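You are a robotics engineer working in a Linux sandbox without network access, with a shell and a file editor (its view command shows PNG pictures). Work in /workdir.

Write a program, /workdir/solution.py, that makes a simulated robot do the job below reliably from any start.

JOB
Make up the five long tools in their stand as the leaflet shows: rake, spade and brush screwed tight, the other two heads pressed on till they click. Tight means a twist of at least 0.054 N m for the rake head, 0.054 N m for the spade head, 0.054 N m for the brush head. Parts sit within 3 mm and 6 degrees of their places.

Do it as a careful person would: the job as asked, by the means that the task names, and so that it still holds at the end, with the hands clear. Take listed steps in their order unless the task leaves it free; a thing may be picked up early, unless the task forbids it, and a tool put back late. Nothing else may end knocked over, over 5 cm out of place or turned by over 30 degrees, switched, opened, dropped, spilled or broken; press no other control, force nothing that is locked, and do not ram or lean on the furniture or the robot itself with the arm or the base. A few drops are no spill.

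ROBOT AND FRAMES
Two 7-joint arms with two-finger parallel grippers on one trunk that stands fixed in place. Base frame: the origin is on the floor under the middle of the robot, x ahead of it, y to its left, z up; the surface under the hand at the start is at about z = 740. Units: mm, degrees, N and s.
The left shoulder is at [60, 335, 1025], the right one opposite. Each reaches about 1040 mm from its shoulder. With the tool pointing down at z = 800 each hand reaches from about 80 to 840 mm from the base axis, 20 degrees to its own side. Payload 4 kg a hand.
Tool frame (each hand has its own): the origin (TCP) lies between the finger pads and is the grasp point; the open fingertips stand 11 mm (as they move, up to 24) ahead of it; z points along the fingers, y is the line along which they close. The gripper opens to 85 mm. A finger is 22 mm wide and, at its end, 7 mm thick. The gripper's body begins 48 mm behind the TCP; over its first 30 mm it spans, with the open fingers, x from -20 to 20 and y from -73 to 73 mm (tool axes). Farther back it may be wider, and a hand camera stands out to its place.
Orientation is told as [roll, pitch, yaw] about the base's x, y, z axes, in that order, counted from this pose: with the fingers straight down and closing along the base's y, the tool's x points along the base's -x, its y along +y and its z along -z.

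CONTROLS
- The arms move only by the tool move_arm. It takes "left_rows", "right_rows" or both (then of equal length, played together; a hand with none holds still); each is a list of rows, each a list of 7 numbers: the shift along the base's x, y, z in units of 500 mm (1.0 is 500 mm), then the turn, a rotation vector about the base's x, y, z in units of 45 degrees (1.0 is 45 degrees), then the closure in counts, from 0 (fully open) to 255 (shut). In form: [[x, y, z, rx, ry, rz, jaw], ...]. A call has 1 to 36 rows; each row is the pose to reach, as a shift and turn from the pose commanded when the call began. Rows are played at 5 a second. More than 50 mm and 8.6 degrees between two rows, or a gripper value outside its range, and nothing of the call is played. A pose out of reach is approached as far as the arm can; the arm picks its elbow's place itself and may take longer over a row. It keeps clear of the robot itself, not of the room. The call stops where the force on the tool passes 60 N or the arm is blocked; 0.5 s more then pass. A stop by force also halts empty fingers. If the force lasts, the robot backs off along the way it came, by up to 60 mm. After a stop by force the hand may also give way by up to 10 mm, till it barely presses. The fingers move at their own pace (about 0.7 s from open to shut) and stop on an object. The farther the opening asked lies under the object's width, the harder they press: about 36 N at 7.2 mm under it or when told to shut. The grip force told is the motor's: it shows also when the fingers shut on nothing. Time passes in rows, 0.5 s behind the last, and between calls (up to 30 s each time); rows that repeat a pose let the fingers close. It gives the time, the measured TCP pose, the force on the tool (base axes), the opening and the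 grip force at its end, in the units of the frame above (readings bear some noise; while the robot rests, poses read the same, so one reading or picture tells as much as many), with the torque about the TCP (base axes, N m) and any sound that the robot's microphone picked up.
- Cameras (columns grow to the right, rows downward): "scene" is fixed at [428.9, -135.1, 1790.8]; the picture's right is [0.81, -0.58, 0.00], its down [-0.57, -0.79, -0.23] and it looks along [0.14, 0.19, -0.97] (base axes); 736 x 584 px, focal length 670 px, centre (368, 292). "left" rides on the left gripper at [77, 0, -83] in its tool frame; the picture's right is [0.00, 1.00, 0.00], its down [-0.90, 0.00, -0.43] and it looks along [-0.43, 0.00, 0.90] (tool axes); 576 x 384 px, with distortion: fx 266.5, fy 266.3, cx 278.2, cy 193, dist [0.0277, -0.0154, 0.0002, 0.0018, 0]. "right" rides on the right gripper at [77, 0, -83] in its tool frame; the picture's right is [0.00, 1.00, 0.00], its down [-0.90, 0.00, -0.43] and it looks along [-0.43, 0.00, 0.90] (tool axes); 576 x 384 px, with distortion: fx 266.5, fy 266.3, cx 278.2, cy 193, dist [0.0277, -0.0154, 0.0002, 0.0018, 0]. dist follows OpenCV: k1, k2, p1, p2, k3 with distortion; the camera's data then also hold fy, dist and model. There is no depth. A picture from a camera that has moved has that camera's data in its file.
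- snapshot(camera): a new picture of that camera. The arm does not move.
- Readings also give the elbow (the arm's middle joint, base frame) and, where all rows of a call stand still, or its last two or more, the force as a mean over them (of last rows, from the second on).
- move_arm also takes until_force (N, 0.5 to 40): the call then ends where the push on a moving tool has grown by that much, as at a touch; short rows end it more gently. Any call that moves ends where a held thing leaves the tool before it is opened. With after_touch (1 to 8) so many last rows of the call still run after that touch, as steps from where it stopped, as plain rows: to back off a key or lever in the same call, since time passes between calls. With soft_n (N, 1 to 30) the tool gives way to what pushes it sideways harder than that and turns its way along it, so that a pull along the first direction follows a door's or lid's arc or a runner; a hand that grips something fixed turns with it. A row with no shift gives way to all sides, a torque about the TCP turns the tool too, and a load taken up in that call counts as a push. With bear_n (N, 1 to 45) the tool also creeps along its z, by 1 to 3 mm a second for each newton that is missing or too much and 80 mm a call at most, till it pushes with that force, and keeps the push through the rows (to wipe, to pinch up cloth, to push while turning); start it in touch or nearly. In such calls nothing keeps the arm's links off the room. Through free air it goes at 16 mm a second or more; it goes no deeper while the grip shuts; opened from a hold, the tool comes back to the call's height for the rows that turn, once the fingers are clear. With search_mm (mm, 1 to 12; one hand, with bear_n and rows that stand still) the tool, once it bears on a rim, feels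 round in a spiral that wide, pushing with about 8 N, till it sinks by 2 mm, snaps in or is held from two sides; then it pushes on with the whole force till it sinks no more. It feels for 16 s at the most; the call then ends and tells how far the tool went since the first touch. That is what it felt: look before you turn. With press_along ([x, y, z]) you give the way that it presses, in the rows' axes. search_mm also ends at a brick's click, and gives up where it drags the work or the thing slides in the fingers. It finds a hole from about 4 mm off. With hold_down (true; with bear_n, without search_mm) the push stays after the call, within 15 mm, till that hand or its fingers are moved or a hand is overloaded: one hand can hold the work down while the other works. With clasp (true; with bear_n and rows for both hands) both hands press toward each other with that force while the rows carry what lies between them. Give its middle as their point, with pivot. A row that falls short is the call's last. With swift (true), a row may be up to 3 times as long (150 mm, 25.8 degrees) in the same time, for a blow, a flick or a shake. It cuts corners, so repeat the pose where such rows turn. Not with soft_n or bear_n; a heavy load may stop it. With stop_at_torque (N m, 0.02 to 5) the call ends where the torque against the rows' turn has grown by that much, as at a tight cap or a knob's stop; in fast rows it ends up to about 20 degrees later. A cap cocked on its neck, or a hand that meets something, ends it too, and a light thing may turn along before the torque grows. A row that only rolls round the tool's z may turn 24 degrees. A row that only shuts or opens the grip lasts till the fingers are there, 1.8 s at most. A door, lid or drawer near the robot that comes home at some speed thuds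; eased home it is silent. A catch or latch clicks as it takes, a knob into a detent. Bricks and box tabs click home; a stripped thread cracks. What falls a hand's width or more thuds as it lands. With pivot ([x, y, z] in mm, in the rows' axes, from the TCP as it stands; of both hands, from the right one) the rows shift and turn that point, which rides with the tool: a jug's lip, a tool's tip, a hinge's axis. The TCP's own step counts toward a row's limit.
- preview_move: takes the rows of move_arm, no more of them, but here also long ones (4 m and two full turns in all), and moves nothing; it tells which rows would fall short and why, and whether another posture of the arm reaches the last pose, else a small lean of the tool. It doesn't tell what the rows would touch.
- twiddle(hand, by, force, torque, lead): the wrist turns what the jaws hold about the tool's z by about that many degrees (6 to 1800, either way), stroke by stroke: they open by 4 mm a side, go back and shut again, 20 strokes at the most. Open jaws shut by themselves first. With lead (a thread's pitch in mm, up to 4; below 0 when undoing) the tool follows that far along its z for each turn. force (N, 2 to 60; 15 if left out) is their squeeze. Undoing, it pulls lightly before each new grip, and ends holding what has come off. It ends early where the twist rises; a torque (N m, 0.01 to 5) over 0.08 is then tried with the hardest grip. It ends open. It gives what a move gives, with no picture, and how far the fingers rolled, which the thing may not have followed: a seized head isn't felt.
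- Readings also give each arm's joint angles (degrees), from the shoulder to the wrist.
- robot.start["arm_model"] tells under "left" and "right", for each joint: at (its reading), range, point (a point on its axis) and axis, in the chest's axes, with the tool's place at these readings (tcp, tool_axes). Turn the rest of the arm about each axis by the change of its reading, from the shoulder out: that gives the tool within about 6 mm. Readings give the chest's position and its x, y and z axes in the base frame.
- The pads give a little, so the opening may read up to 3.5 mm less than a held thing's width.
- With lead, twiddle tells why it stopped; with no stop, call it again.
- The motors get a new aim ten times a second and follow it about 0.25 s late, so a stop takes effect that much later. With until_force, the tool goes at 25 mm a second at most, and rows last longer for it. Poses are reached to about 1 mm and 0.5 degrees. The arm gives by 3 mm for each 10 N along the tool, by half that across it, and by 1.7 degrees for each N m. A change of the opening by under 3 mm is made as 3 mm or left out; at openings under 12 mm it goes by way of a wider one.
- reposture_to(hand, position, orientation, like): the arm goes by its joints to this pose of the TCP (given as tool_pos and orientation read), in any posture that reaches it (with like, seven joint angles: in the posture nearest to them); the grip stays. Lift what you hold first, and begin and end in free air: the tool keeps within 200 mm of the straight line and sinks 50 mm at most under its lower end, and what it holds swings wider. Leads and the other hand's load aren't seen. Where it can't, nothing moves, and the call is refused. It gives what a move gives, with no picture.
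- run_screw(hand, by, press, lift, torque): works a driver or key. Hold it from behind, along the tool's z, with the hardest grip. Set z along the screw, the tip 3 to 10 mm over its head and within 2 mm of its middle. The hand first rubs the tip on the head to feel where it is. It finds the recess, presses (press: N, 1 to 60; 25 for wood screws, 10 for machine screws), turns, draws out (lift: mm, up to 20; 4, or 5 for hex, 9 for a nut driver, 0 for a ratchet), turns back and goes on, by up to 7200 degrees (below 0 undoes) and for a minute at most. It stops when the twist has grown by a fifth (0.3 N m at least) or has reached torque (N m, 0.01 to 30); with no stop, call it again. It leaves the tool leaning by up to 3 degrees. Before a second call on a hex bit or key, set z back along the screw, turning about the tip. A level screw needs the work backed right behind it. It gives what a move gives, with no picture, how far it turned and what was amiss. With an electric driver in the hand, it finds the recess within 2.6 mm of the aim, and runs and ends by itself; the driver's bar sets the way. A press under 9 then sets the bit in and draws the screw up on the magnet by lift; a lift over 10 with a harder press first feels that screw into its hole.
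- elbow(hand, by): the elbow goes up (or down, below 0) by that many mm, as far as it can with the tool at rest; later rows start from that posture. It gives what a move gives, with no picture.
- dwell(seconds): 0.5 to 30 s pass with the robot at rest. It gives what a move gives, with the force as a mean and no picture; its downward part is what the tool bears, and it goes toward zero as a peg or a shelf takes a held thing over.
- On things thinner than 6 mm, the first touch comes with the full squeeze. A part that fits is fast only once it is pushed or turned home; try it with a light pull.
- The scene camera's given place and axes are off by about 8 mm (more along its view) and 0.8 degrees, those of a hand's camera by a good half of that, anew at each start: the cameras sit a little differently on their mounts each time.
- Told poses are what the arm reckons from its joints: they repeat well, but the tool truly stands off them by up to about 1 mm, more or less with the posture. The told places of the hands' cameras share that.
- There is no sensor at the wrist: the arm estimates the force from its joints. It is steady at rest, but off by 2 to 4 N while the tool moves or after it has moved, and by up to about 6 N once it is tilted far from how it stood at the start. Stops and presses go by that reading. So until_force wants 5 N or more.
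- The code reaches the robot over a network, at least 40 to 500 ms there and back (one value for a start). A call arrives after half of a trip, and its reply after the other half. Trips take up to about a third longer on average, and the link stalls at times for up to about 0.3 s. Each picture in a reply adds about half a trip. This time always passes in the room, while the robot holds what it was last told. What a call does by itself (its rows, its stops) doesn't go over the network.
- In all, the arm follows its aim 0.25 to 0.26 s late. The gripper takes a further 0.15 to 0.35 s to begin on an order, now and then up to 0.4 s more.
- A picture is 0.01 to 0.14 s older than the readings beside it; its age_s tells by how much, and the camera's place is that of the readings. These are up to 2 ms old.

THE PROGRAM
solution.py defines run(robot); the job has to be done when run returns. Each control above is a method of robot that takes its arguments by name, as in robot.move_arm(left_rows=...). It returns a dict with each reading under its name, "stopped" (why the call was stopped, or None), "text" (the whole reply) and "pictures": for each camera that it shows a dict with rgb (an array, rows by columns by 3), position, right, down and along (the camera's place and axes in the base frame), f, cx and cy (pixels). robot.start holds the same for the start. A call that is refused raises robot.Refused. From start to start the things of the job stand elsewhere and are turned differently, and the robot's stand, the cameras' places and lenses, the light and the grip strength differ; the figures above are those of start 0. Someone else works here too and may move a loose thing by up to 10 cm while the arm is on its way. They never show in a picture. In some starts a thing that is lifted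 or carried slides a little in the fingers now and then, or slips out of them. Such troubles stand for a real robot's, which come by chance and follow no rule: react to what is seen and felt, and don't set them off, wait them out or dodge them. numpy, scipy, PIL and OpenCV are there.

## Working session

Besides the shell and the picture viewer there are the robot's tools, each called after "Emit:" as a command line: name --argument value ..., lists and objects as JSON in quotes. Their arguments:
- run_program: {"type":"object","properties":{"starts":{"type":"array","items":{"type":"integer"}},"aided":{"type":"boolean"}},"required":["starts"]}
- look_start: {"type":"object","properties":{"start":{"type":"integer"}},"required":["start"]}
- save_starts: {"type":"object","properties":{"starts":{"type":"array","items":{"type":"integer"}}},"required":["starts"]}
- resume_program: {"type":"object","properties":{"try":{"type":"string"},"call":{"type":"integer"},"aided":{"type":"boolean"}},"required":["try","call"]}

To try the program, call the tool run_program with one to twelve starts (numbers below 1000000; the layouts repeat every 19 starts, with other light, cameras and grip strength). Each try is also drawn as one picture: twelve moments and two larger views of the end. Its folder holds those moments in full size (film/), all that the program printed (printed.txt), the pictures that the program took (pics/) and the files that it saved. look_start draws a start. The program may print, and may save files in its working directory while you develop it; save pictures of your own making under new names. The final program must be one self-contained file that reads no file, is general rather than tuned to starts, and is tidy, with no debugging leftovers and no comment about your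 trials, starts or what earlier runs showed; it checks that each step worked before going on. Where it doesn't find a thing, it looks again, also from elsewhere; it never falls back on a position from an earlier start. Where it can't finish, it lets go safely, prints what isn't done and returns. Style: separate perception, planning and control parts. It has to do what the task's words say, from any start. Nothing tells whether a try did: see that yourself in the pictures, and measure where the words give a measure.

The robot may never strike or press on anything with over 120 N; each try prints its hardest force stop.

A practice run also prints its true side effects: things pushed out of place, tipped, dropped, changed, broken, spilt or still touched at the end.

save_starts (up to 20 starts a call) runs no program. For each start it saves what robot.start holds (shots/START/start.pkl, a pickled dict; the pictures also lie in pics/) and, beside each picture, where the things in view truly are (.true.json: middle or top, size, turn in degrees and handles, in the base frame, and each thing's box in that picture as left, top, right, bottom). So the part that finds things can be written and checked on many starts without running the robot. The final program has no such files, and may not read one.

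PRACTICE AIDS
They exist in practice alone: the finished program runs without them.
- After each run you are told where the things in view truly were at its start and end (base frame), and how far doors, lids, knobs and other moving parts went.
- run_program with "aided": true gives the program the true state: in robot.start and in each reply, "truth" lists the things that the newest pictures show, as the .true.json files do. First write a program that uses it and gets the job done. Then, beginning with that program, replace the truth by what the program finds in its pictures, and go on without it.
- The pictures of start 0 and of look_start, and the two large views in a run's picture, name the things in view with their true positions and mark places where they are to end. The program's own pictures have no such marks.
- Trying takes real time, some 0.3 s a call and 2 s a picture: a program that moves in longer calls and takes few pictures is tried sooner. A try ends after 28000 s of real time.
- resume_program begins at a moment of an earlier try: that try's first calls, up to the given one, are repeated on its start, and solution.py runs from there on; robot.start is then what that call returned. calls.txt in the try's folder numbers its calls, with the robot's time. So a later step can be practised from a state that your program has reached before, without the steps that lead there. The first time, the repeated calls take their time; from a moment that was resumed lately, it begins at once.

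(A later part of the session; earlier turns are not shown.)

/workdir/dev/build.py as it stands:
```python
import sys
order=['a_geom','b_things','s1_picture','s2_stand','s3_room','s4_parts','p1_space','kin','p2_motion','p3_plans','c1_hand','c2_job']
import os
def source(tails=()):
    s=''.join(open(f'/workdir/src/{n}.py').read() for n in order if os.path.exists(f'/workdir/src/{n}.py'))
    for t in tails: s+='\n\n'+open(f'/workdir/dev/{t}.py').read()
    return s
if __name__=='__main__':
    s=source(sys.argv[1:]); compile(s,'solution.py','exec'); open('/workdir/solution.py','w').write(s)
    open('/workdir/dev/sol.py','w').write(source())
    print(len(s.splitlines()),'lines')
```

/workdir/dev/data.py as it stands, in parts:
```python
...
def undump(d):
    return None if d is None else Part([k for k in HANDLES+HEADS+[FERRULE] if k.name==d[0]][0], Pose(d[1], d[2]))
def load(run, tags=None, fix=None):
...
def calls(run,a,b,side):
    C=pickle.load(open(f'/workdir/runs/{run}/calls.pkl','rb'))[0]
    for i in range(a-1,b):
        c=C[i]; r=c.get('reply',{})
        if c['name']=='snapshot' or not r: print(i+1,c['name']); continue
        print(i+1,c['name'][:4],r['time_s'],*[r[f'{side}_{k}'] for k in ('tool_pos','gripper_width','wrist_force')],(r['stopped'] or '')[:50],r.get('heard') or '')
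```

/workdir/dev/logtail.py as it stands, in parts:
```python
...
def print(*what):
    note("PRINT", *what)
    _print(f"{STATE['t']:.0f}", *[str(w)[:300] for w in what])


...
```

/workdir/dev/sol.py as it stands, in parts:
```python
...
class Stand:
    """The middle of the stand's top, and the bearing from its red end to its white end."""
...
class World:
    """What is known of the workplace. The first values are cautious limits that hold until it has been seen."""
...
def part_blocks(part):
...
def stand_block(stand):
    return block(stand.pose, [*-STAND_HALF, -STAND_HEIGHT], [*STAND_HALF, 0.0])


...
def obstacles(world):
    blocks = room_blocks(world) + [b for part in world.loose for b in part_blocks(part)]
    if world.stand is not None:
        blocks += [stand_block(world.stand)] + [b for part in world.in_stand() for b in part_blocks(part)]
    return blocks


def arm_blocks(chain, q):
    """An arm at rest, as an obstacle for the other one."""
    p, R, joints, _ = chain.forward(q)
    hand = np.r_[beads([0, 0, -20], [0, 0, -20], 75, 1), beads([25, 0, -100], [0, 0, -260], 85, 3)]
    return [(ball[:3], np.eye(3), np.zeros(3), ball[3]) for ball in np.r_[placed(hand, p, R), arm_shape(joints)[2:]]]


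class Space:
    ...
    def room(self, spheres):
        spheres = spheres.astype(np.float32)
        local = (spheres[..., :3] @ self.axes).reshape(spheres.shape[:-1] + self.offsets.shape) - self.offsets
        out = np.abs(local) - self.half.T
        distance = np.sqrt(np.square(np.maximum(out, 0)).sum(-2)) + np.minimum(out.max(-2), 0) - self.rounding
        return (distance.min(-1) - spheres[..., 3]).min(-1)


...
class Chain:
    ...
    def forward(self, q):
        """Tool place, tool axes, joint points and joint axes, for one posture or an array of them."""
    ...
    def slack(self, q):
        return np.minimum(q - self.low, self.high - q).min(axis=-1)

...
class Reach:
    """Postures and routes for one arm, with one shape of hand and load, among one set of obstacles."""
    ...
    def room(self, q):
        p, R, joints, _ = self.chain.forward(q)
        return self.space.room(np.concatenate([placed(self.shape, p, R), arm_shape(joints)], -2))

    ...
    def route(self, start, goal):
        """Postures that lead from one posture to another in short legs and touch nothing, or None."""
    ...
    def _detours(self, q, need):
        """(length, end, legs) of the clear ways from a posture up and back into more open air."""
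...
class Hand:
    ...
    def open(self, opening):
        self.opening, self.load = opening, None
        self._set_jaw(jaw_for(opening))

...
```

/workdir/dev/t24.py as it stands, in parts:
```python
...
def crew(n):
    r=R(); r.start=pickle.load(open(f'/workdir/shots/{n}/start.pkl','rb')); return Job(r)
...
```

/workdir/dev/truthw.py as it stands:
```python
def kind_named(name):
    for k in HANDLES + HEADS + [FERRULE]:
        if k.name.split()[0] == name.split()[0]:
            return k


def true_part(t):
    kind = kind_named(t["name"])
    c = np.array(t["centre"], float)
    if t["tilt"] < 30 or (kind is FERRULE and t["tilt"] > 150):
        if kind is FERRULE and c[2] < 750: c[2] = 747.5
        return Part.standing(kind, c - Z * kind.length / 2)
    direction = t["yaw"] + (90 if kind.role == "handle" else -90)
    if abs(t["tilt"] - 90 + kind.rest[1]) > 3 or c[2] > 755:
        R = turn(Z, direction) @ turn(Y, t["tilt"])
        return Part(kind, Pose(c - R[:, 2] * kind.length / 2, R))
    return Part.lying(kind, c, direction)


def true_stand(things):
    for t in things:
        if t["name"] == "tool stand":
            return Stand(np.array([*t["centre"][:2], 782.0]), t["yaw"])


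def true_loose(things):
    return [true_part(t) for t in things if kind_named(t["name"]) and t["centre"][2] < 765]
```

Emit:
run_program --starts '[7,12,13,14,15,16,17,18]' --aided true

```text
start 7: the program ran to its end; ended at 109 s after 57 calls; force stops 0; side effects: none; picture: runs/026_start7/film.png
truly, at the start (base frame, mm): tool stand middle [800.0, -79.0, 761.0], turned -87.0 degrees; red tool handle middle [634.0, -92.0, 748.0], turned -97.0 degrees; ferrule middle [530.0, 122.0, 747.0], turned -116.0 degrees; yellow tool handle middle [644.0, 114.0, 748.0], turned -104.0 degrees; ferrule middle [750.0, 165.0, 747.0], turned -106.0 degrees; green tool handle middle [606.0, -149.0, 748.0], turned -86.0 degrees; ferrule middle [636.0, 236.0, 747.0], turned -68.0 degrees; blue tool handle middle [570.0, 20.0, 748.0], turned -80.0 degrees; ferrule middle [594.0, 181.0, 747.0], turned 63.0 degrees; white tool handle middle [611.0, -40.0, 748.0], turned -86.0 degrees; ferrule middle [678.0, 332.0, 747.0], turned 36.0 degrees; rake head middle [699.0, -216.0, 745.0], turned -145.0 degrees; spade head middle [635.0, -254.0, 745.0], turned 165.0 degrees; brush head middle [517.0, -363.0, 747.0], turned 166.0 degrees; tamper head middle [778.0, -426.0, 751.0], turned -52.0 degrees; wiper head middle [688.0, -352.0, 748.0], turned -147.0 degrees
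truly, at the end (base frame, mm): tool stand middle [800.0, -79.0, 761.0], turned -87.0 degrees; red tool handle middle [634.0, -92.0, 748.0], turned -97.0 degrees; ferrule middle [530.0, 122.0, 747.0], turned -116.0 degrees; yellow tool handle middle [644.0, 114.0, 748.0], turned -104.0 degrees; ferrule middle [750.0, 165.0, 747.0], turned -106.0 degrees; green tool handle middle [606.0, -149.0, 748.0], turned -86.0 degrees; ferrule middle [636.0, 236.0, 747.0], turned -68.0 degrees; blue tool handle middle [570.0, 20.0, 748.0], turned -80.0 degrees; ferrule middle [594.0, 181.0, 747.0], turned 63.0 degrees; white tool handle middle [611.0, -40.0, 748.0], turned -86.0 degrees; ferrule middle [678.0, 332.0, 747.0], turned 36.0 degrees; rake head middle [699.0, -216.0, 745.0], turned -145.0 degrees; spade head middle [635.0, -254.0, 745.0], turned 165.0 degrees; brush head middle [517.0, -363.0, 747.0], turned 166.0 degrees; tamper head middle [778.0, -426.0, 751.0], turned -52.0 degrees; wiper head middle [688.0, -352.0, 748.0], turned -147.0 degrees
Traceback (most recent call last):
  File "solution.py", line 2088, in run
    _run0(Spy(robot))
    ~~~~~^^^^^^^^^^^^
  File "solution.py", line 1946, in run
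    Job(robot).run()
    ~~~~~~~~~~~~~~^^
  File "solution.py", line 2101, in _run
    self.look([look_pose(self.world.stand.top, 300.0)])
    ~~~~~~~~~^^^^^^^^^^^^^^^^^^^^^^^^^^^^^^^^^^^^^^^^^^
  File "solution.py", line 1538, in look
    self.travel(hand, self.planner(hand).look(poses))
    ~~~~~~~~~~~^^^^^^^^^^^^^^^^^^^^^^^^^^^^^^^^^^^^^^
  File "solution.py", line 1519, in travel
    self.park(other)
    ~~~~~~~~~^^^^^^^
  File "solution.py", line 1530, in park
    self.travel(hand, [self.rests[hand]])
    ~~~~~~~~~~~^^^^^^^^^^^^^^^^^^^^^^^^^^
  File "solution.py", line 1527, in travel
    raise NoWay(f"the {hand.side} arm found no way")
<run_path>.NoWay: the left arm found no way

108 end, cpu 10, 12 pictures

start 12: the program ran to its end; ended at 191 s after 97 calls; force stops 0; side effects: none; picture: runs/026_start12/film.png
truly, at the start (base frame, mm): tool stand middle [686.0, 85.0, 761.0], turned -91.0 degrees; red tool handle middle [516.0, 56.0, 748.0], turned -87.0 degrees; ferrule middle [478.0, 301.0, 747.0], turned -82.0 degrees; yellow tool handle middle [643.0, 290.0, 748.0], turned -92.0 degrees; ferrule middle [668.0, 361.0, 747.0], turned -54.0 degrees; green tool handle middle [550.0, -14.0, 748.0], turned -111.0 degrees; ferrule middle [773.0, 124.0, 747.0], turned 155.0 degrees; blue tool handle middle [527.0, 158.0, 748.0], turned -83.0 degrees; ferrule middle [523.0, 255.0, 747.0], turned 95.0 degrees; white tool handle middle [521.0, 102.0, 748.0], turned -91.0 degrees; ferrule middle [787.0, 406.0, 747.0], turned 110.0 degrees; rake head middle [473.0, -129.0, 745.0], turned -103.0 degrees; spade head middle [621.0, -185.0, 745.0], turned 35.0 degrees; brush head middle [645.0, -114.0, 747.0], turned 104.0 degrees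; tamper head middle [715.0, -167.0, 751.0], turned 65.0 degrees; wiper head middle [772.0, -10.0, 748.0], turned 34.0 degrees
truly, at the end (base frame, mm): tool stand middle [686.0, 85.0, 761.0], turned -91.0 degrees; red tool handle middle [516.0, 56.0, 748.0], turned -87.0 degrees; ferrule middle [478.0, 301.0, 747.0], turned -82.0 degrees; yellow tool handle middle [643.0, 290.0, 748.0], turned -92.0 degrees; ferrule middle [668.0, 361.0, 747.0], turned -54.0 degrees; green tool handle middle [543.0, -28.0, 748.0], turned -122.0 degrees; ferrule middle [773.0, 124.0, 747.0], turned 155.0 degrees; blue tool handle middle [527.0, 158.0, 748.0], turned -83.0 degrees; ferrule middle [523.0, 255.0, 747.0], turned 95.0 degrees; white tool handle middle [521.0, 102.0, 748.0], turned -91.0 degrees; ferrule middle [787.0, 406.0, 747.0], turned 110.0 degrees; rake head middle [473.0, -129.0, 745.0], turned -103.0 degrees; spade head middle [621.0, -185.0, 745.0], turned 35.0 degrees; brush head middle [645.0, -114.0, 747.0], turned 104.0 degrees; tamper head middle [715.0, -167.0, 751.0], turned 65.0 degrees; wiper head middle [772.0, -10.0, 748.0], turned 34.0 degrees
191 end, cpu 22, 21 pictures

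start 13: the program ran to its end; ended at 135 s after 62 calls; force stops 0; side effects: none; picture: runs/026_start13/film.png
truly, at the start (base frame, mm): tool stand middle [741.0, 59.0, 761.0], turned 92.0 degrees; red tool handle middle [578.0, 51.0, 748.0], turned -96.0 degrees; ferrule middle [785.0, 426.0, 747.0], turned -161.0 degrees; yellow tool handle middle [592.0, 243.0, 748.0], turned -90.0 degrees; ferrule middle [584.0, 405.0, 747.0], turned 98.0 degrees; green tool handle middle [595.0, 0.0, 748.0], turned -90.0 degrees; ferrule middle [744.0, 359.0, 747.0], turned -38.0 degrees; blue tool handle middle [591.0, 162.0, 748.0], turned -82.0 degrees; ferrule middle [658.0, 490.0, 747.0], turned 93.0 degrees; white tool handle middle [577.0, 117.0, 748.0], turned -90.0 degrees; ferrule middle [565.0, 366.0, 747.0], turned 2.0 degrees; rake head middle [849.0, 102.0, 745.0], turned -10.0 degrees; spade head middle [532.0, -55.0, 745.0], turned -32.0 degrees; brush head middle [629.0, -247.0, 747.0], turned 101.0 degrees; tamper head middle [718.0, -191.0, 751.0], turned 19.0 degrees; wiper head middle [603.0, -125.0, 748.0], turned -55.0 degrees
truly, at the end (base frame, mm): tool stand middle [741.0, 59.0, 761.0], turned 92.0 degrees; red tool handle middle [578.0, 51.0, 748.0], turned -96.0 degrees; ferrule middle [785.0, 426.0, 747.0], turned -161.0 degrees; yellow tool handle middle [592.0, 243.0, 748.0], turned -90.0 degrees; ferrule middle [584.0, 405.0, 747.0], turned 98.0 degrees; green tool handle middle [595.0, 0.0, 748.0], turned -90.0 degrees; ferrule middle [744.0, 359.0, 747.0], turned -38.0 degrees; blue tool handle middle [591.0, 162.0, 748.0], turned -82.0 degrees; white tool handle middle [577.0, 117.0, 748.0], turned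 -90.0 degrees; ferrule middle [565.0, 366.0, 747.0], turned 2.0 degrees; rake head middle [849.0, 102.0, 745.0], turned -10.0 degrees; spade head middle [532.0, -55.0, 745.0], turned -32.0 degrees; brush head middle [629.0, -247.0, 747.0], turned 101.0 degrees; tamper head middle [718.0, -191.0, 751.0], turned 19.0 degrees; wiper head middle [603.0, -125.0, 748.0], turned -55.0 degrees; leaflet middle [1020.0, 42.0, 873.0], turned -79.0 degrees
134 end, cpu 7, 13 pictures

start 14: the program ran to its end; ended at 141 s after 66 calls; force stops 0; side effects: none; picture: runs/026_start14/film.png
truly, at the start (base frame, mm): tool stand middle [649.0, 60.0, 761.0], turned -92.0 degrees; red tool handle middle [490.0, -9.0, 748.0], turned -84.0 degrees; ferrule middle [638.0, 341.0, 747.0], turned -96.0 degrees; yellow tool handle middle [493.0, 154.0, 748.0], turned -85.0 degrees; ferrule middle [419.0, 337.0, 747.0], turned 22.0 degrees; green tool handle middle [495.0, -50.0, 748.0], turned -90.0 degrees; ferrule middle [751.0, 50.0, 747.0], turned 24.0 degrees; blue tool handle middle [498.0, 89.0, 748.0], turned -88.0 degrees; ferrule middle [744.0, 184.0, 747.0], turned 53.0 degrees; white tool handle middle [477.0, 42.0, 748.0], turned -91.0 degrees; ferrule middle [441.0, 253.0, 747.0], turned -53.0 degrees; rake head middle [417.0, -197.0, 745.0], turned -170.0 degrees; spade head middle [644.0, -156.0, 745.0], turned -135.0 degrees; brush head middle [535.0, -299.0, 747.0], turned 107.0 degrees; tamper head middle [418.0, -138.0, 752.0], turned -152.0 degrees; wiper head middle [551.0, -150.0, 748.0], turned -32.0 degrees
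truly, at the end (base frame, mm): tool stand middle [649.0, 60.0, 761.0], turned -92.0 degrees; red tool handle middle [490.0, -9.0, 748.0], turned -84.0 degrees; ferrule middle [638.0, 341.0, 747.0], turned -96.0 degrees; yellow tool handle middle [493.0, 154.0, 748.0], turned -85.0 degrees; ferrule middle [419.0, 337.0, 747.0], turned 22.0 degrees; green tool handle middle [495.0, -50.0, 748.0], turned -90.0 degrees; ferrule middle [751.0, 50.0, 747.0], turned 24.0 degrees; blue tool handle middle [498.0, 89.0, 748.0], turned -88.0 degrees; ferrule middle [744.0, 184.0, 747.0], turned 53.0 degrees; white tool handle middle [477.0, 42.0, 748.0], turned -91.0 degrees; ferrule middle [441.0, 253.0, 747.0], turned -53.0 degrees; rake head middle [417.0, -197.0, 745.0], turned -170.0 degrees; spade head middle [644.0, -156.0, 745.0], turned -135.0 degrees; brush head middle [535.0, -299.0, 747.0], turned 107.0 degrees; tamper head middle [418.0, -138.0, 752.0], turned -152.0 degrees; wiper head middle [551.0, -150.0, 748.0], turned -32.0 degrees
141 end, cpu 7, 13 pictures

start 15: the program ran to its end; ended at 146 s after 63 calls; force stops 0; side effects: none; picture: runs/026_start15/film.png
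truly, at the start (base frame, mm): tool stand middle [721.0, 13.0, 761.0], turned -103.0 degrees; red tool handle middle [546.0, -40.0, 748.0], turned -96.0 degrees; ferrule middle [610.0, 239.0, 747.0], turned -44.0 degrees; yellow tool handle middle [540.0, 101.0, 748.0], turned -102.0 degrees; ferrule middle [644.0, 273.0, 747.0], turned 1.0 degrees; green tool handle middle [602.0, -170.0, 748.0], turned -95.0 degrees; ferrule middle [488.0, 193.0, 747.0], turned 171.0 degrees; blue tool handle middle [528.0, 34.0, 748.0], turned -88.0 degrees; ferrule middle [663.0, 225.0, 747.0], turned -54.0 degrees; white tool handle middle [545.0, 0.0, 748.0], turned -90.0 degrees; ferrule middle [735.0, 259.0, 747.0], turned 143.0 degrees; rake head middle [790.0, -322.0, 745.0], turned 4.0 degrees; spade head middle [472.0, -171.0, 745.0], turned 148.0 degrees; brush head middle [715.0, -313.0, 747.0], turned -163.0 degrees; tamper head middle [544.0, -251.0, 751.0], turned -105.0 degrees; wiper head middle [627.0, -332.0, 748.0], turned 114.0 degrees
truly, at the end (base frame, mm): tool stand middle [721.0, 13.0, 761.0], turned -103.0 degrees; red tool handle middle [546.0, -40.0, 748.0], turned -96.0 degrees; ferrule middle [610.0, 239.0, 747.0], turned -44.0 degrees; yellow tool handle middle [540.0, 101.0, 748.0], turned -102.0 degrees; ferrule middle [644.0, 273.0, 747.0], turned 1.0 degrees; green tool handle middle [602.0, -170.0, 748.0], turned -95.0 degrees; ferrule middle [488.0, 193.0, 747.0], turned 171.0 degrees; blue tool handle middle [528.0, 34.0, 748.0], turned -88.0 degrees; ferrule middle [663.0, 225.0, 747.0], turned -54.0 degrees; white tool handle middle [545.0, 0.0, 748.0], turned -90.0 degrees; ferrule middle [735.0, 259.0, 747.0], turned 143.0 degrees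; rake head middle [790.0, -322.0, 745.0], turned 4.0 degrees; spade head middle [472.0, -171.0, 745.0], turned 148.0 degrees; brush head middle [715.0, -313.0, 747.0], turned -163.0 degrees; tamper head middle [544.0, -251.0, 751.0], turned -105.0 degrees; wiper head middle [627.0, -332.0, 748.0], turned 114.0 degrees
145 end, cpu 7, 13 pictures

start 16: the program ran to its end; ended at 133 s after 65 calls; force stops 0; side effects: none; picture: runs/026_start16/film.png
truly, at the start (base frame, mm): tool stand middle [649.0, 42.0, 761.0], turned -88.0 degrees; red tool handle middle [508.0, -38.0, 748.0], turned -92.0 degrees; ferrule middle [546.0, 189.0, 747.0], turned 92.0 degrees; yellow tool handle middle [502.0, 96.0, 748.0], turned -91.0 degrees; ferrule middle [565.0, 325.0, 747.0], turned -63.0 degrees; green tool handle middle [490.0, -107.0, 748.0], turned -103.0 degrees; ferrule middle [683.0, 271.0, 747.0], turned -114.0 degrees; blue tool handle middle [469.0, 44.0, 748.0], turned -80.0 degrees; ferrule middle [608.0, 309.0, 747.0], turned 55.0 degrees; white tool handle middle [495.0, 0.0, 748.0], turned -90.0 degrees; ferrule middle [545.0, 275.0, 747.0], turned -180.0 degrees; rake head middle [582.0, -317.0, 745.0], turned -157.0 degrees; spade head middle [715.0, -270.0, 745.0], turned 171.0 degrees; brush head middle [633.0, -230.0, 747.0], turned 95.0 degrees; tamper head middle [540.0, -208.0, 751.0], turned 175.0 degrees; wiper head middle [450.0, -206.0, 748.0], turned 131.0 degrees
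truly, at the end (base frame, mm): tool stand middle [649.0, 42.0, 761.0], turned -88.0 degrees; red tool handle middle [508.0, -38.0, 748.0], turned -92.0 degrees; ferrule middle [546.0, 189.0, 747.0], turned 92.0 degrees; yellow tool handle middle [502.0, 96.0, 748.0], turned -91.0 degrees; ferrule middle [565.0, 325.0, 747.0], turned -63.0 degrees; green tool handle middle [490.0, -107.0, 748.0], turned -103.0 degrees; ferrule middle [683.0, 271.0, 747.0], turned -114.0 degrees; blue tool handle middle [469.0, 44.0, 748.0], turned -80.0 degrees; ferrule middle [608.0, 309.0, 747.0], turned 55.0 degrees; white tool handle middle [495.0, 0.0, 748.0], turned -90.0 degrees; ferrule middle [545.0, 275.0, 747.0], turned -180.0 degrees; rake head middle [582.0, -317.0, 745.0], turned -157.0 degrees; spade head middle [715.0, -270.0, 745.0], turned 171.0 degrees; brush head middle [633.0, -230.0, 747.0], turned 95.0 degrees; tamper head middle [540.0, -208.0, 751.0], turned 175.0 degrees; wiper head middle [450.0, -206.0, 748.0], turned 131.0 degrees
132 end, cpu 7, 13 pictures

start 17: the program ran to its end; ended at 139 s after 64 calls; force stops 0; side effects: none; picture: runs/026_start17/film.png
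truly, at the start (base frame, mm): tool stand middle [682.0, -61.0, 761.0], turned -99.0 degrees; red tool handle middle [482.0, -94.0, 748.0], turned -93.0 degrees; ferrule middle [591.0, 62.0, 747.0], turned 80.0 degrees; yellow tool handle middle [471.0, 86.0, 748.0], turned -80.0 degrees; ferrule middle [569.0, 159.0, 747.0], turned 169.0 degrees; green tool handle middle [496.0, -141.0, 748.0], turned -96.0 degrees; ferrule middle [747.0, 199.0, 747.0], turned -12.0 degrees; blue tool handle middle [487.0, -8.0, 748.0], turned -96.0 degrees; ferrule middle [581.0, 102.0, 747.0], turned 151.0 degrees; white tool handle middle [474.0, -50.0, 748.0], turned -90.0 degrees; ferrule middle [637.0, 122.0, 747.0], turned 54.0 degrees; rake head middle [421.0, -286.0, 745.0], turned 116.0 degrees; spade head middle [772.0, -266.0, 745.0], turned -56.0 degrees; brush head middle [586.0, -290.0, 747.0], turned 110.0 degrees; tamper head middle [520.0, -275.0, 751.0], turned 4.0 degrees; wiper head middle [609.0, -400.0, 748.0], turned 126.0 degrees
truly, at the end (base frame, mm): tool stand middle [682.0, -61.0, 761.0], turned -99.0 degrees; red tool handle middle [482.0, -94.0, 748.0], turned -93.0 degrees; ferrule middle [591.0, 62.0, 747.0], turned 80.0 degrees; yellow tool handle middle [471.0, 86.0, 748.0], turned -80.0 degrees; ferrule middle [569.0, 159.0, 747.0], turned 169.0 degrees; green tool handle middle [496.0, -141.0, 748.0], turned -96.0 degrees; ferrule middle [747.0, 199.0, 747.0], turned -12.0 degrees; blue tool handle middle [487.0, -8.0, 748.0], turned -96.0 degrees; ferrule middle [581.0, 102.0, 747.0], turned 151.0 degrees; white tool handle middle [474.0, -50.0, 748.0], turned -90.0 degrees; ferrule middle [637.0, 122.0, 747.0], turned 54.0 degrees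; rake head middle [421.0, -286.0, 745.0], turned 116.0 degrees; spade head middle [772.0, -266.0, 745.0], turned -56.0 degrees; brush head middle [586.0, -290.0, 747.0], turned 110.0 degrees; tamper head middle [520.0, -275.0, 751.0], turned 4.0 degrees; wiper head middle [609.0, -400.0, 748.0], turned 126.0 degrees
138 end, cpu 7, 13 pictures

start 18: the program ran to its end; ended at 124 s after 65 calls; force stops 0; side effects: none; picture: runs/026_start18/film.png
truly, at the start (base frame, mm): tool stand middle [658.0, 76.0, 761.0], turned -90.0 degrees; red tool handle middle [502.0, -1.0, 748.0], turned -86.0 degrees; ferrule middle [716.0, 281.0, 747.0], turned 136.0 degrees; yellow tool handle middle [510.0, 228.0, 748.0], turned -76.0 degrees; ferrule middle [619.0, 407.0, 747.0], turned -14.0 degrees; green tool handle middle [496.0, -95.0, 748.0], turned -102.0 degrees; ferrule middle [494.0, 170.0, 747.0], turned 6.0 degrees; blue tool handle middle [476.0, 129.0, 748.0], turned -85.0 degrees; ferrule middle [507.0, 352.0, 747.0], turned -106.0 degrees; white tool handle middle [518.0, 75.0, 748.0], turned -86.0 degrees; ferrule middle [544.0, 323.0, 747.0], turned 112.0 degrees; rake head middle [620.0, -121.0, 745.0], turned -147.0 degrees; spade head middle [514.0, -158.0, 745.0], turned 77.0 degrees; brush head middle [571.0, -278.0, 747.0], turned 152.0 degrees; tamper head middle [748.0, -255.0, 751.0], turned -4.0 degrees; wiper head middle [691.0, -149.0, 748.0], turned -124.0 degrees
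truly, at the end (base frame, mm): tool stand middle [658.0, 76.0, 761.0], turned -90.0 degrees; red tool handle middle [502.0, -1.0, 748.0], turned -86.0 degrees; ferrule middle [716.0, 281.0, 747.0], turned 136.0 degrees; yellow tool handle middle [510.0, 228.0, 748.0], turned -76.0 degrees; ferrule middle [619.0, 407.0, 747.0], turned -14.0 degrees; green tool handle middle [496.0, -95.0, 748.0], turned -102.0 degrees; ferrule middle [494.0, 170.0, 747.0], turned 6.0 degrees; blue tool handle middle [476.0, 129.0, 748.0], turned -85.0 degrees; ferrule middle [507.0, 352.0, 747.0], turned -106.0 degrees; white tool handle middle [518.0, 75.0, 748.0], turned -86.0 degrees; ferrule middle [544.0, 323.0, 747.0], turned 112.0 degrees; rake head middle [620.0, -121.0, 745.0], turned -147.0 degrees; spade head middle [514.0, -158.0, 745.0], turned 77.0 degrees; brush head middle [571.0, -278.0, 747.0], turned 152.0 degrees; tamper head middle [748.0, -255.0, 751.0], turned -4.0 degrees; wiper head middle [691.0, -149.0, 748.0], turned -124.0 degrees
123 end, cpu 7, 13 pictures
```

```bash
cd /workdir; for s in 7 12 13 14 15 16 17 18; do echo "== $s"; sed -e 's/\[ */[/g; s/  */ /g' runs/026_start$s/trace.txt | cut -c1-200 | grep -E "find_parts|calibrate|STOP|refused|other post|Setb" ; done; cd dev; python -c "
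from data import *
for r in ('025_start7','026_start7','026_start12'):
    L=pickle.load(open(f'/workdir/runs/{r}/log.pkl','rb'))
    n='green' if r[-1]=='2' else 'tool s'
    print(r,[(i,[(t['centre'][:2],t['yaw']) for t in e['truth'] if t['name'].startswith(n)]) for i,e in enumerate(L)])
import json
print([t for t in json.load(open(glob.glob('/workdir/shots/7/pics/*scene*.true.json')[0]))['things'] if t['name']=='tool stand'])
"
```

```text
== 7
[80s c43 p9] calibrate 6 pics fix [2. 3.1 2. -0.2 0. -0.1] err [-1. -1.3] z 779.6 yaw -0.1
[108s c57 p12] calibrate 6 pics fix [-3.2 7.8 2.7 -0.3 -0.1 -0. ] err [-1. 0.5] z 781.1 yaw 0.1
[108s c57 p12] find_parts 15/15 red:0.62 yel:0.65 gre:0.54 blu:0.59 whi:0.64 fer:0.71 fer:0.69 fer:0.66 fer:0.66 fer:0.64 rak:0.61 spa:0.60 bru:0.73 tam:0.60 wip:0.59
== 12
[85s c45 p9] calibrate 6 pics fix [3.7 -7.2 1.9 -0.2 -0.1 -0.1] err [1.2 -0.4] z 780.9 yaw -0.2
[123s c63 p12] calibrate 6 pics fix [5.5 4. 7.6 0.3 0.1 -0.2] err [-0.5 0.1] z 782.6 yaw -0.3
[123s c63 p12] find_parts 14/15 red:0.58 yel:0.72 gre:0.60 blu:0.62 whi:0.57 fer:0.69 fer:0.71 fer:0.75 fer:0.60 rak:0.63 spa:0.66 bru:0.72 tam:0.60 wip:0.66
[166s c87 p18] find_parts 15/15 red:0.58 yel:0.69 gre:0.37 blu:0.63 whi:0.59 fer:0.72 fer:0.68 fer:0.54 fer:0.33(WRONG) fer:0.75 rak:0.61 spa:0.64 bru:0.70 tam:0.60 wip:0.67
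[174s c90 p19] find_parts 15/15 red:0.58 yel:0.69 gre:0.60 blu:0.63 whi:0.58 fer:0.72 fer:0.68 fer:0.54 fer:0.33(WRONG) fer:0.75 rak:0.61 spa:0.59 bru:0.70 tam:0.60 wip:0.67
[182s c93 p20] find_parts 15/15 red:0.58 yel:0.69 gre:0.60 blu:0.62 whi:0.58 fer:0.72 fer:0.68 fer:0.59 fer:0.54 fer:0.75 rak:0.61 spa:0.59 bru:0.70 tam:0.60 wip:0.67
== 13
[81s c41 p9] calibrate 6 pics fix [-3.2 1.2 4.9 -0.3 0.2 0.3] err [-0.3 -0.9] z 781.1 yaw -0.3
[120s c57 p12] calibrate 6 pics fix [-0.7 1.5 2.2 -0.4 0.2 0. ] err [-0.5 0.1] z 782.3 yaw -0.3
[120s c57 p12] find_parts 15/15 red:0.66 yel:0.66 gre:0.62 blu:0.69 whi:0.70 fer:0.72 fer:0.71 fer:0.75 fer:0.68 fer:0.71 rak:0.65 spa:0.67 bru:0.73 tam:0.60 wip:0.59
== 14
[85s c43 p9] calibrate 6 pics fix [-3.4 2.2 1.6 -0.2 0. -0.5] err [0.2 0.5] z 781.0 yaw 0.2
[129s c62 p12] calibrate 6 pics fix [0.7 -0.6 0.5 -0. -0.3 -0. ] err [-0.5 -0.1] z 781.2 yaw 0.2
[129s c62 p12] find_parts 15/15 red:0.57 yel:0.57 gre:0.56 blu:0.60 whi:0.62 fer:0.68 fer:0.69 fer:0.70 fer:0.70 fer:0.63 rak:0.65 spa:0.63 bru:0.69 tam:0.65 wip:0.58
== 15
[87s c41 p9] calibrate 6 pics fix [2.4 3.1 -1.9 0. -0.1 -0.1] err [-1.1 0.9] z 780.4 yaw -0.5
[129s c58 p12] calibrate 6 pics fix [-0.8 0.2 -0.3 -0. -0.2 -0.2] err [-0.5 -0.7] z 782.0 yaw -0.4
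[129s c58 p12] find_parts 15/15 red:0.65 yel:0.70 gre:0.63 blu:0.69 whi:0.73 fer:0.75 fer:0.71 fer:0.73 fer:0.75 fer:0.73 rak:0.60 spa:0.68 bru:0.70 tam:0.63 wip:0.63
== 16
[80s c42 p9] calibrate 6 pics fix [0.5 -0.5 10.6 -0. 0. 0.1] err [0.4 1.1] z 780.6 yaw -0.4
[121s c61 p12] calibrate 6 pics fix [-3.9 1.7 8.5 -0.1 -0.5 -0.1] err [0.3 0.3] z 781.8 yaw -0.4
[121s c61 p12] find_parts 15/15 red:0.65 yel:0.68 gre:0.63 blu:0.67 whi:0.69 fer:0.73 fer:0.76 fer:0.70 fer:0.70 fer:0.69 rak:0.68 spa:0.73 bru:0.65 tam:0.63 wip:0.64
== 17
[85s c43 p9] calibrate 6 pics fix [0.9 1. 5.8 0. 0.4 0.1] err [0.1 -1. ] z 780.7 yaw -0.3
[123s c59 p12] calibrate 6 pics fix [4.2 -3.1 5.2 -0.2 -0.1 0.6] err [-1.4 -0.6] z 781.3 yaw -0.3
[123s c59 p12] find_parts 15/15 red:0.64 yel:0.68 gre:0.58 blu:0.64 whi:0.65 fer:0.68 fer:0.70 fer:0.73 fer:0.68 fer:0.67 rak:0.61 spa:0.67 bru:0.65 tam:0.56 wip:0.59
== 18
[74s c42 p9] calibrate 6 pics fix [-2.1 0.4 0.1 -0.1 0.1 -0. ] err [0.3 0.3] z 780.9 yaw 0.0
[112s c61 p12] calibrate 6 pics fix [-0.2 -2.7 -0.1 0.2 0.1 -0. ] err [-1.3 -1.3] z 782.8 yaw 0.0
[112s c61 p12] find_parts 15/15 red:0.67 yel:0.60 gre:0.65 blu:0.66 whi:0.65 fer:0.75 fer:0.73 fer:0.72 fer:0.66 fer:0.65 rak:0.70 spa:0.57 bru:0.73 tam:0.59 wip:0.63
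025_start7 [(0, [([800.0, -79.0], -87.0)]), (1, [([800.0, -79.0], -87.0)]), (2, [([800.0, -79.0], -87.0)]), (3, [([800.0, -79.0], -87.0)]), (4, [([800.0, -79.0], -87.0)]), (5, [([800.0, -79.0], -87.0)]), (6, [([800.0, -79.0], -87.0)]), (7, [([811.0, -6.0], -89.0)]), (8, [([811.0, -6.0], -89.0)])]
026_start7 [(0, [([800.0, -79.0], -87.0)]), (1, [([800.0, -79.0], -87.0)]), (2, [([800.0, -79.0], -87.0)]), (3, [([800.0, -79.0], -87.0)]), (4, [([800.0, -79.0], -87.0)]), (5, [([800.0, -79.0], -87.0)]), (6, [([800.0, -79.0], -87.0)]), (7, [([800.0, -79.0], -87.0)]), (8, [([800.0, -79.0], -87.0)]), (9, [([800.0, -79.0], -87.0)]), (10, [([800.0, -79.0], -87.0)]), (11, [([800.0, -79.0], -87.0)])]
026_start12 [(0, [([550.0, -14.0], -111.0)]), (1, [([550.0, -14.0], -111.0)]), (2, [([550.0, -14.0], -111.0)]), (3, [([550.0, -14.0], -111.0)]), (4, [([550.0, -14.0], -111.0)]), (5, [([550.0, -14.0], -111.0)]), (6, [([550.0, -14.0], -111.0)]), (7, [([550.0, -14.0], -111.0)]), (8, [([550.0, -14.0], -111.0)]), (9, [([550.0, -14.0], -111.0)]), (10, [([543.0, -28.0], -122.0)]), (11, [([543.0, -28.0], -122.0)]), (12, [([543.0, -28.0], -122.0)]), (13, [([543.0, -28.0], -122.0)]), (14, [([543.0, -28.0], -122.0)]), (15, [([543.0, -28.0], -122.0)]), (16, [([543.0, -28.0], -122.0)]), (17, [([543.0, -28.0], -122.0)]), (18, [([543.0, -28.0], -122.0)]), (19, [([543.0, -28.0], -122.0)]), (20, [([543.0, -28.0], -122.0)])]
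[{'name': 'tool stand', 'centre': [800.0, -79.0, 761.0], 'size': [294.0, 80.0, 42.0], 'yaw': -87.0, 'tilt': 0, 'foot_top_z': [740.0, 782.0], 'box': [410, 235, 565, 381]}]
```

```bash
cd /workdir/dev; cat > t25.py <<'EOF'
from data import *
from t24 import crew
np.set_printoptions(suppress=True,linewidth=200)
for run,n,a in (('025_start7',7,6),('026_start7',7,6),('026_start12',12,9)):
    L=pickle.load(open(f'/workdir/runs/{run}/log.pkl','rb')); C=pickle.load(open(f'/workdir/runs/{run}/calls.pkl','rb'))[0]
    th=list({(t['name'],tuple(t['centre'])):t for e in L[:a+1] for t in e['truth']}.values())
    J=crew(n); blocks=[stand_block(true_stand(th))]+[b for p in true_loose(th) for b in part_blocks(p)]
    last=None; print(run)
    for i,c in enumerate(C[:L[a+1]['call']]):
        if i>=L[a]['call']-4 and c['name']=='reposture_to' and 'reply' in c:
            s=c['args']['hand']; h=J.left if s=='left' else J.right; r=c['reply']
            q=np.linspace(last[s+'_joint angles'],r[s+'_joint angles'],30)
            print(' ',i+1,s,r['time_s'],np.round(r[s+'_tool_pos']),np.round(r[s+'_joint angles']),'room',Reach(h.chain,blocks,85).room(q).min().round(),r[s+'_wrist_force'],r['stopped'],r.get('heard'))
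        if 'reply' in c and c['name']!='snapshot': last=c['reply']
    if run=='026_start7':
        S=pickle.load(open(f'/workdir/runs/{run}/calls.pkl','rb'))[1][-1]
        w=World(*S['limits'],stand=Stand(*S['stand']),loose=[undump(d) for d in S['loose']]); print(S['limits'])
        r=C[-2]['reply']; q=np.array(r['left_joint angles']); print(q,r['left_tool_pos'])
        R=Reach(J.left.chain,obstacles(w),85); print(R.room(q),R.room(J.rests[J.left]),J.left.chain.slack(q))
EOF
python t25.py
```

```text
025_start7
  30 right 57.5 [605. -11. 929.] [ 43.  37.   2.  84.  33.  44. -73.] room 160.0 [-3.0, -0.2, 0.7] None None
  31 right 59.4 [762. -62. 877.] [ 33.  56.   2.  59.  35.  49. -73.] room 80.0 [-4.0, -2.5, 0.6] None None
  34 right 63.8 [746. -70. 864.] [ 14.  48. -11.  80.  15.  18. -34.] room 53.0 [-1.5, 0.2, 2.2] None None
  35 right 66.5 [730. -77. 849.] [ 10.  48. -11. 101.   7. -20. -19.] room 41.0 [-1.7, -1.3, 2.8] None None
  36 right 69.3 [715. -85. 834.] [ 33.  57.   2. 108. -32. -55.   7.] room 34.0 [-1.4, -1.5, 0.9] None None
026_start7
  30 right 57.6 [604. -11. 929.] [ 43.  37.   3.  84.  32.  45. -73.] room 160.0 [-1.9, 0.2, 0.3] None None
  31 right 59.6 [762. -61. 877.] [ 32.  56.   1.  59.  36.  49. -74.] room 81.0 [-3.3, -1.7, 1.1] None None
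  34 right 64.0 [746. -69. 863.] [ 13.  48. -12.  80.  17.  18. -36.] room 52.0 [-2.0, -0.1, 2.0] None None
  35 right 66.8 [731. -77. 849.] [ 10.  48. -11. 100.   8. -19. -20.] room 40.0 [-1.8, -2.0, 1.8] None None
  36 right 69.6 [714. -85. 834.] [ 32.  57.   1. 108. -32. -55.   8.] room 34.0 [1.3, -0.7, 1.4] None None
(np.float64(465.0), np.float64(477.0), np.float64(-392.0), (array([924.58439901, -16.        ]), np.float64(2.5), 220.0))
[  17.9   57.8    0.3   58.6  138.8  -38.1 -113.7] [776.3, -31.3, 872.2]
74.74542 70.02667 36.19999999999999
026_start12
  49 left 97.8 [ 541.  195. 1023.] [ 31.  25.   1.  83.  25.  72. -58.] room 236.0 [-1.4, 0.6, 0.6] None None
  50 left 100.5 [642.  71. 877.] [ 39.  43.   2.  86.  47.  42. -94.] room 80.0 [-1.8, 0.2, 1.2] None None
  53 left 104.4 [553. -57. 773.] [ 40.  47.   1. 100.  22.   5. -66.] room -6.0 [-1.3, 2.3, 1.1] None None
  54 left 106.8 [610.  87. 849.] [ 13.  40.  -8. 120.  17. -26. -37.] room -6.0 [-2.1, 0.1, 0.6] None None
  55 left 110.2 [594.  95. 835.] [ 43.  55.   2. 128. -37. -69.  -3.] room 32.0 [-0.2, 1.1, -1.1] None None
```

```bash
cd /workdir/dev; python build.py; cat > t26.py <<'EOF'
from data import *
from t24 import crew
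np.set_printoptions(suppress=True,linewidth=200)
J=crew(7); C,S,_=pickle.load(open(f'/workdir/runs/026_start7/calls.pkl','rb')); S=S[-1]
w=World(*S['limits'],stand=Stand(*S['stand']),loose=[undump(d) for d in S['loose']])
r=C[-2]['reply']; q=np.array(r['left_joint angles']); ch=J.left.chain
R=Reach(ch,obstacles(w)+arm_blocks(J.right.chain,np.array(r['right_joint angles'])),85); g=J.rests[J.left]
print([ (round(a),p.round()) for a,p,l in R._detours(q,10)],[ (round(a),p.round()) for a,p,l in R._detours(g,10)])
for s in np.linspace(0,1,9):
    x=q+s*(g-q); print(x.round(),ch.forward(x)[0].round(),R.room(x).round())
print(R.route(q,g))
EOF
python t26.py
```

```text
1946 lines
[(0, array([776., -31., 871.])), (60, array([776., -31., 931.])), (73, array([706., -31., 891.])), (129, array([ 776.,  -31., 1000.])), (146, array([ 706.,  -31., 1000.])), (152, array([636., -31., 931.])), (199, array([ 776.,  -31., 1070.]))] [(0, array([ 440.,  319., 1170.])), (60, array([ 440.,  319., 1230.])), (73, array([ 370.,  319., 1190.])), (30, array([ 440.,  319., 1200.])), (76, array([ 370.,  319., 1200.])), (152, array([ 300.,  319., 1230.]))]
[  18.   58.    0.   59.  139.  -38. -114.] [776. -31. 871.] 75.0
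[  16.   52.    0.   60.  121.  -21. -100.] [ 868.    3. 1003.] 92.0
[ 14.  46.   0.  62. 104.  -4. -86.] [ 921.   97. 1120.] 88.0
[ 12.  40.   0.  64.  87.  13. -72.] [ 922.  220. 1198.] 83.0
[ 10.  34.   0.  66.  69.  30. -58.] [ 872.  336. 1225.] 73.0
[  8.  27.   0.  68.  52.  46. -44.] [ 784.  411. 1211.] 8.0
[  6.  21.   0.  70.  35.  63. -29.] [ 674.  427. 1180.] -9.0
[  4.  15.   0.  72.  17.  80. -15.] [ 558.  389. 1159.] 17.0
[ 2.  9.  0. 73. -0. 97. -1.] [ 440.  319. 1170.] 70.0
None
```

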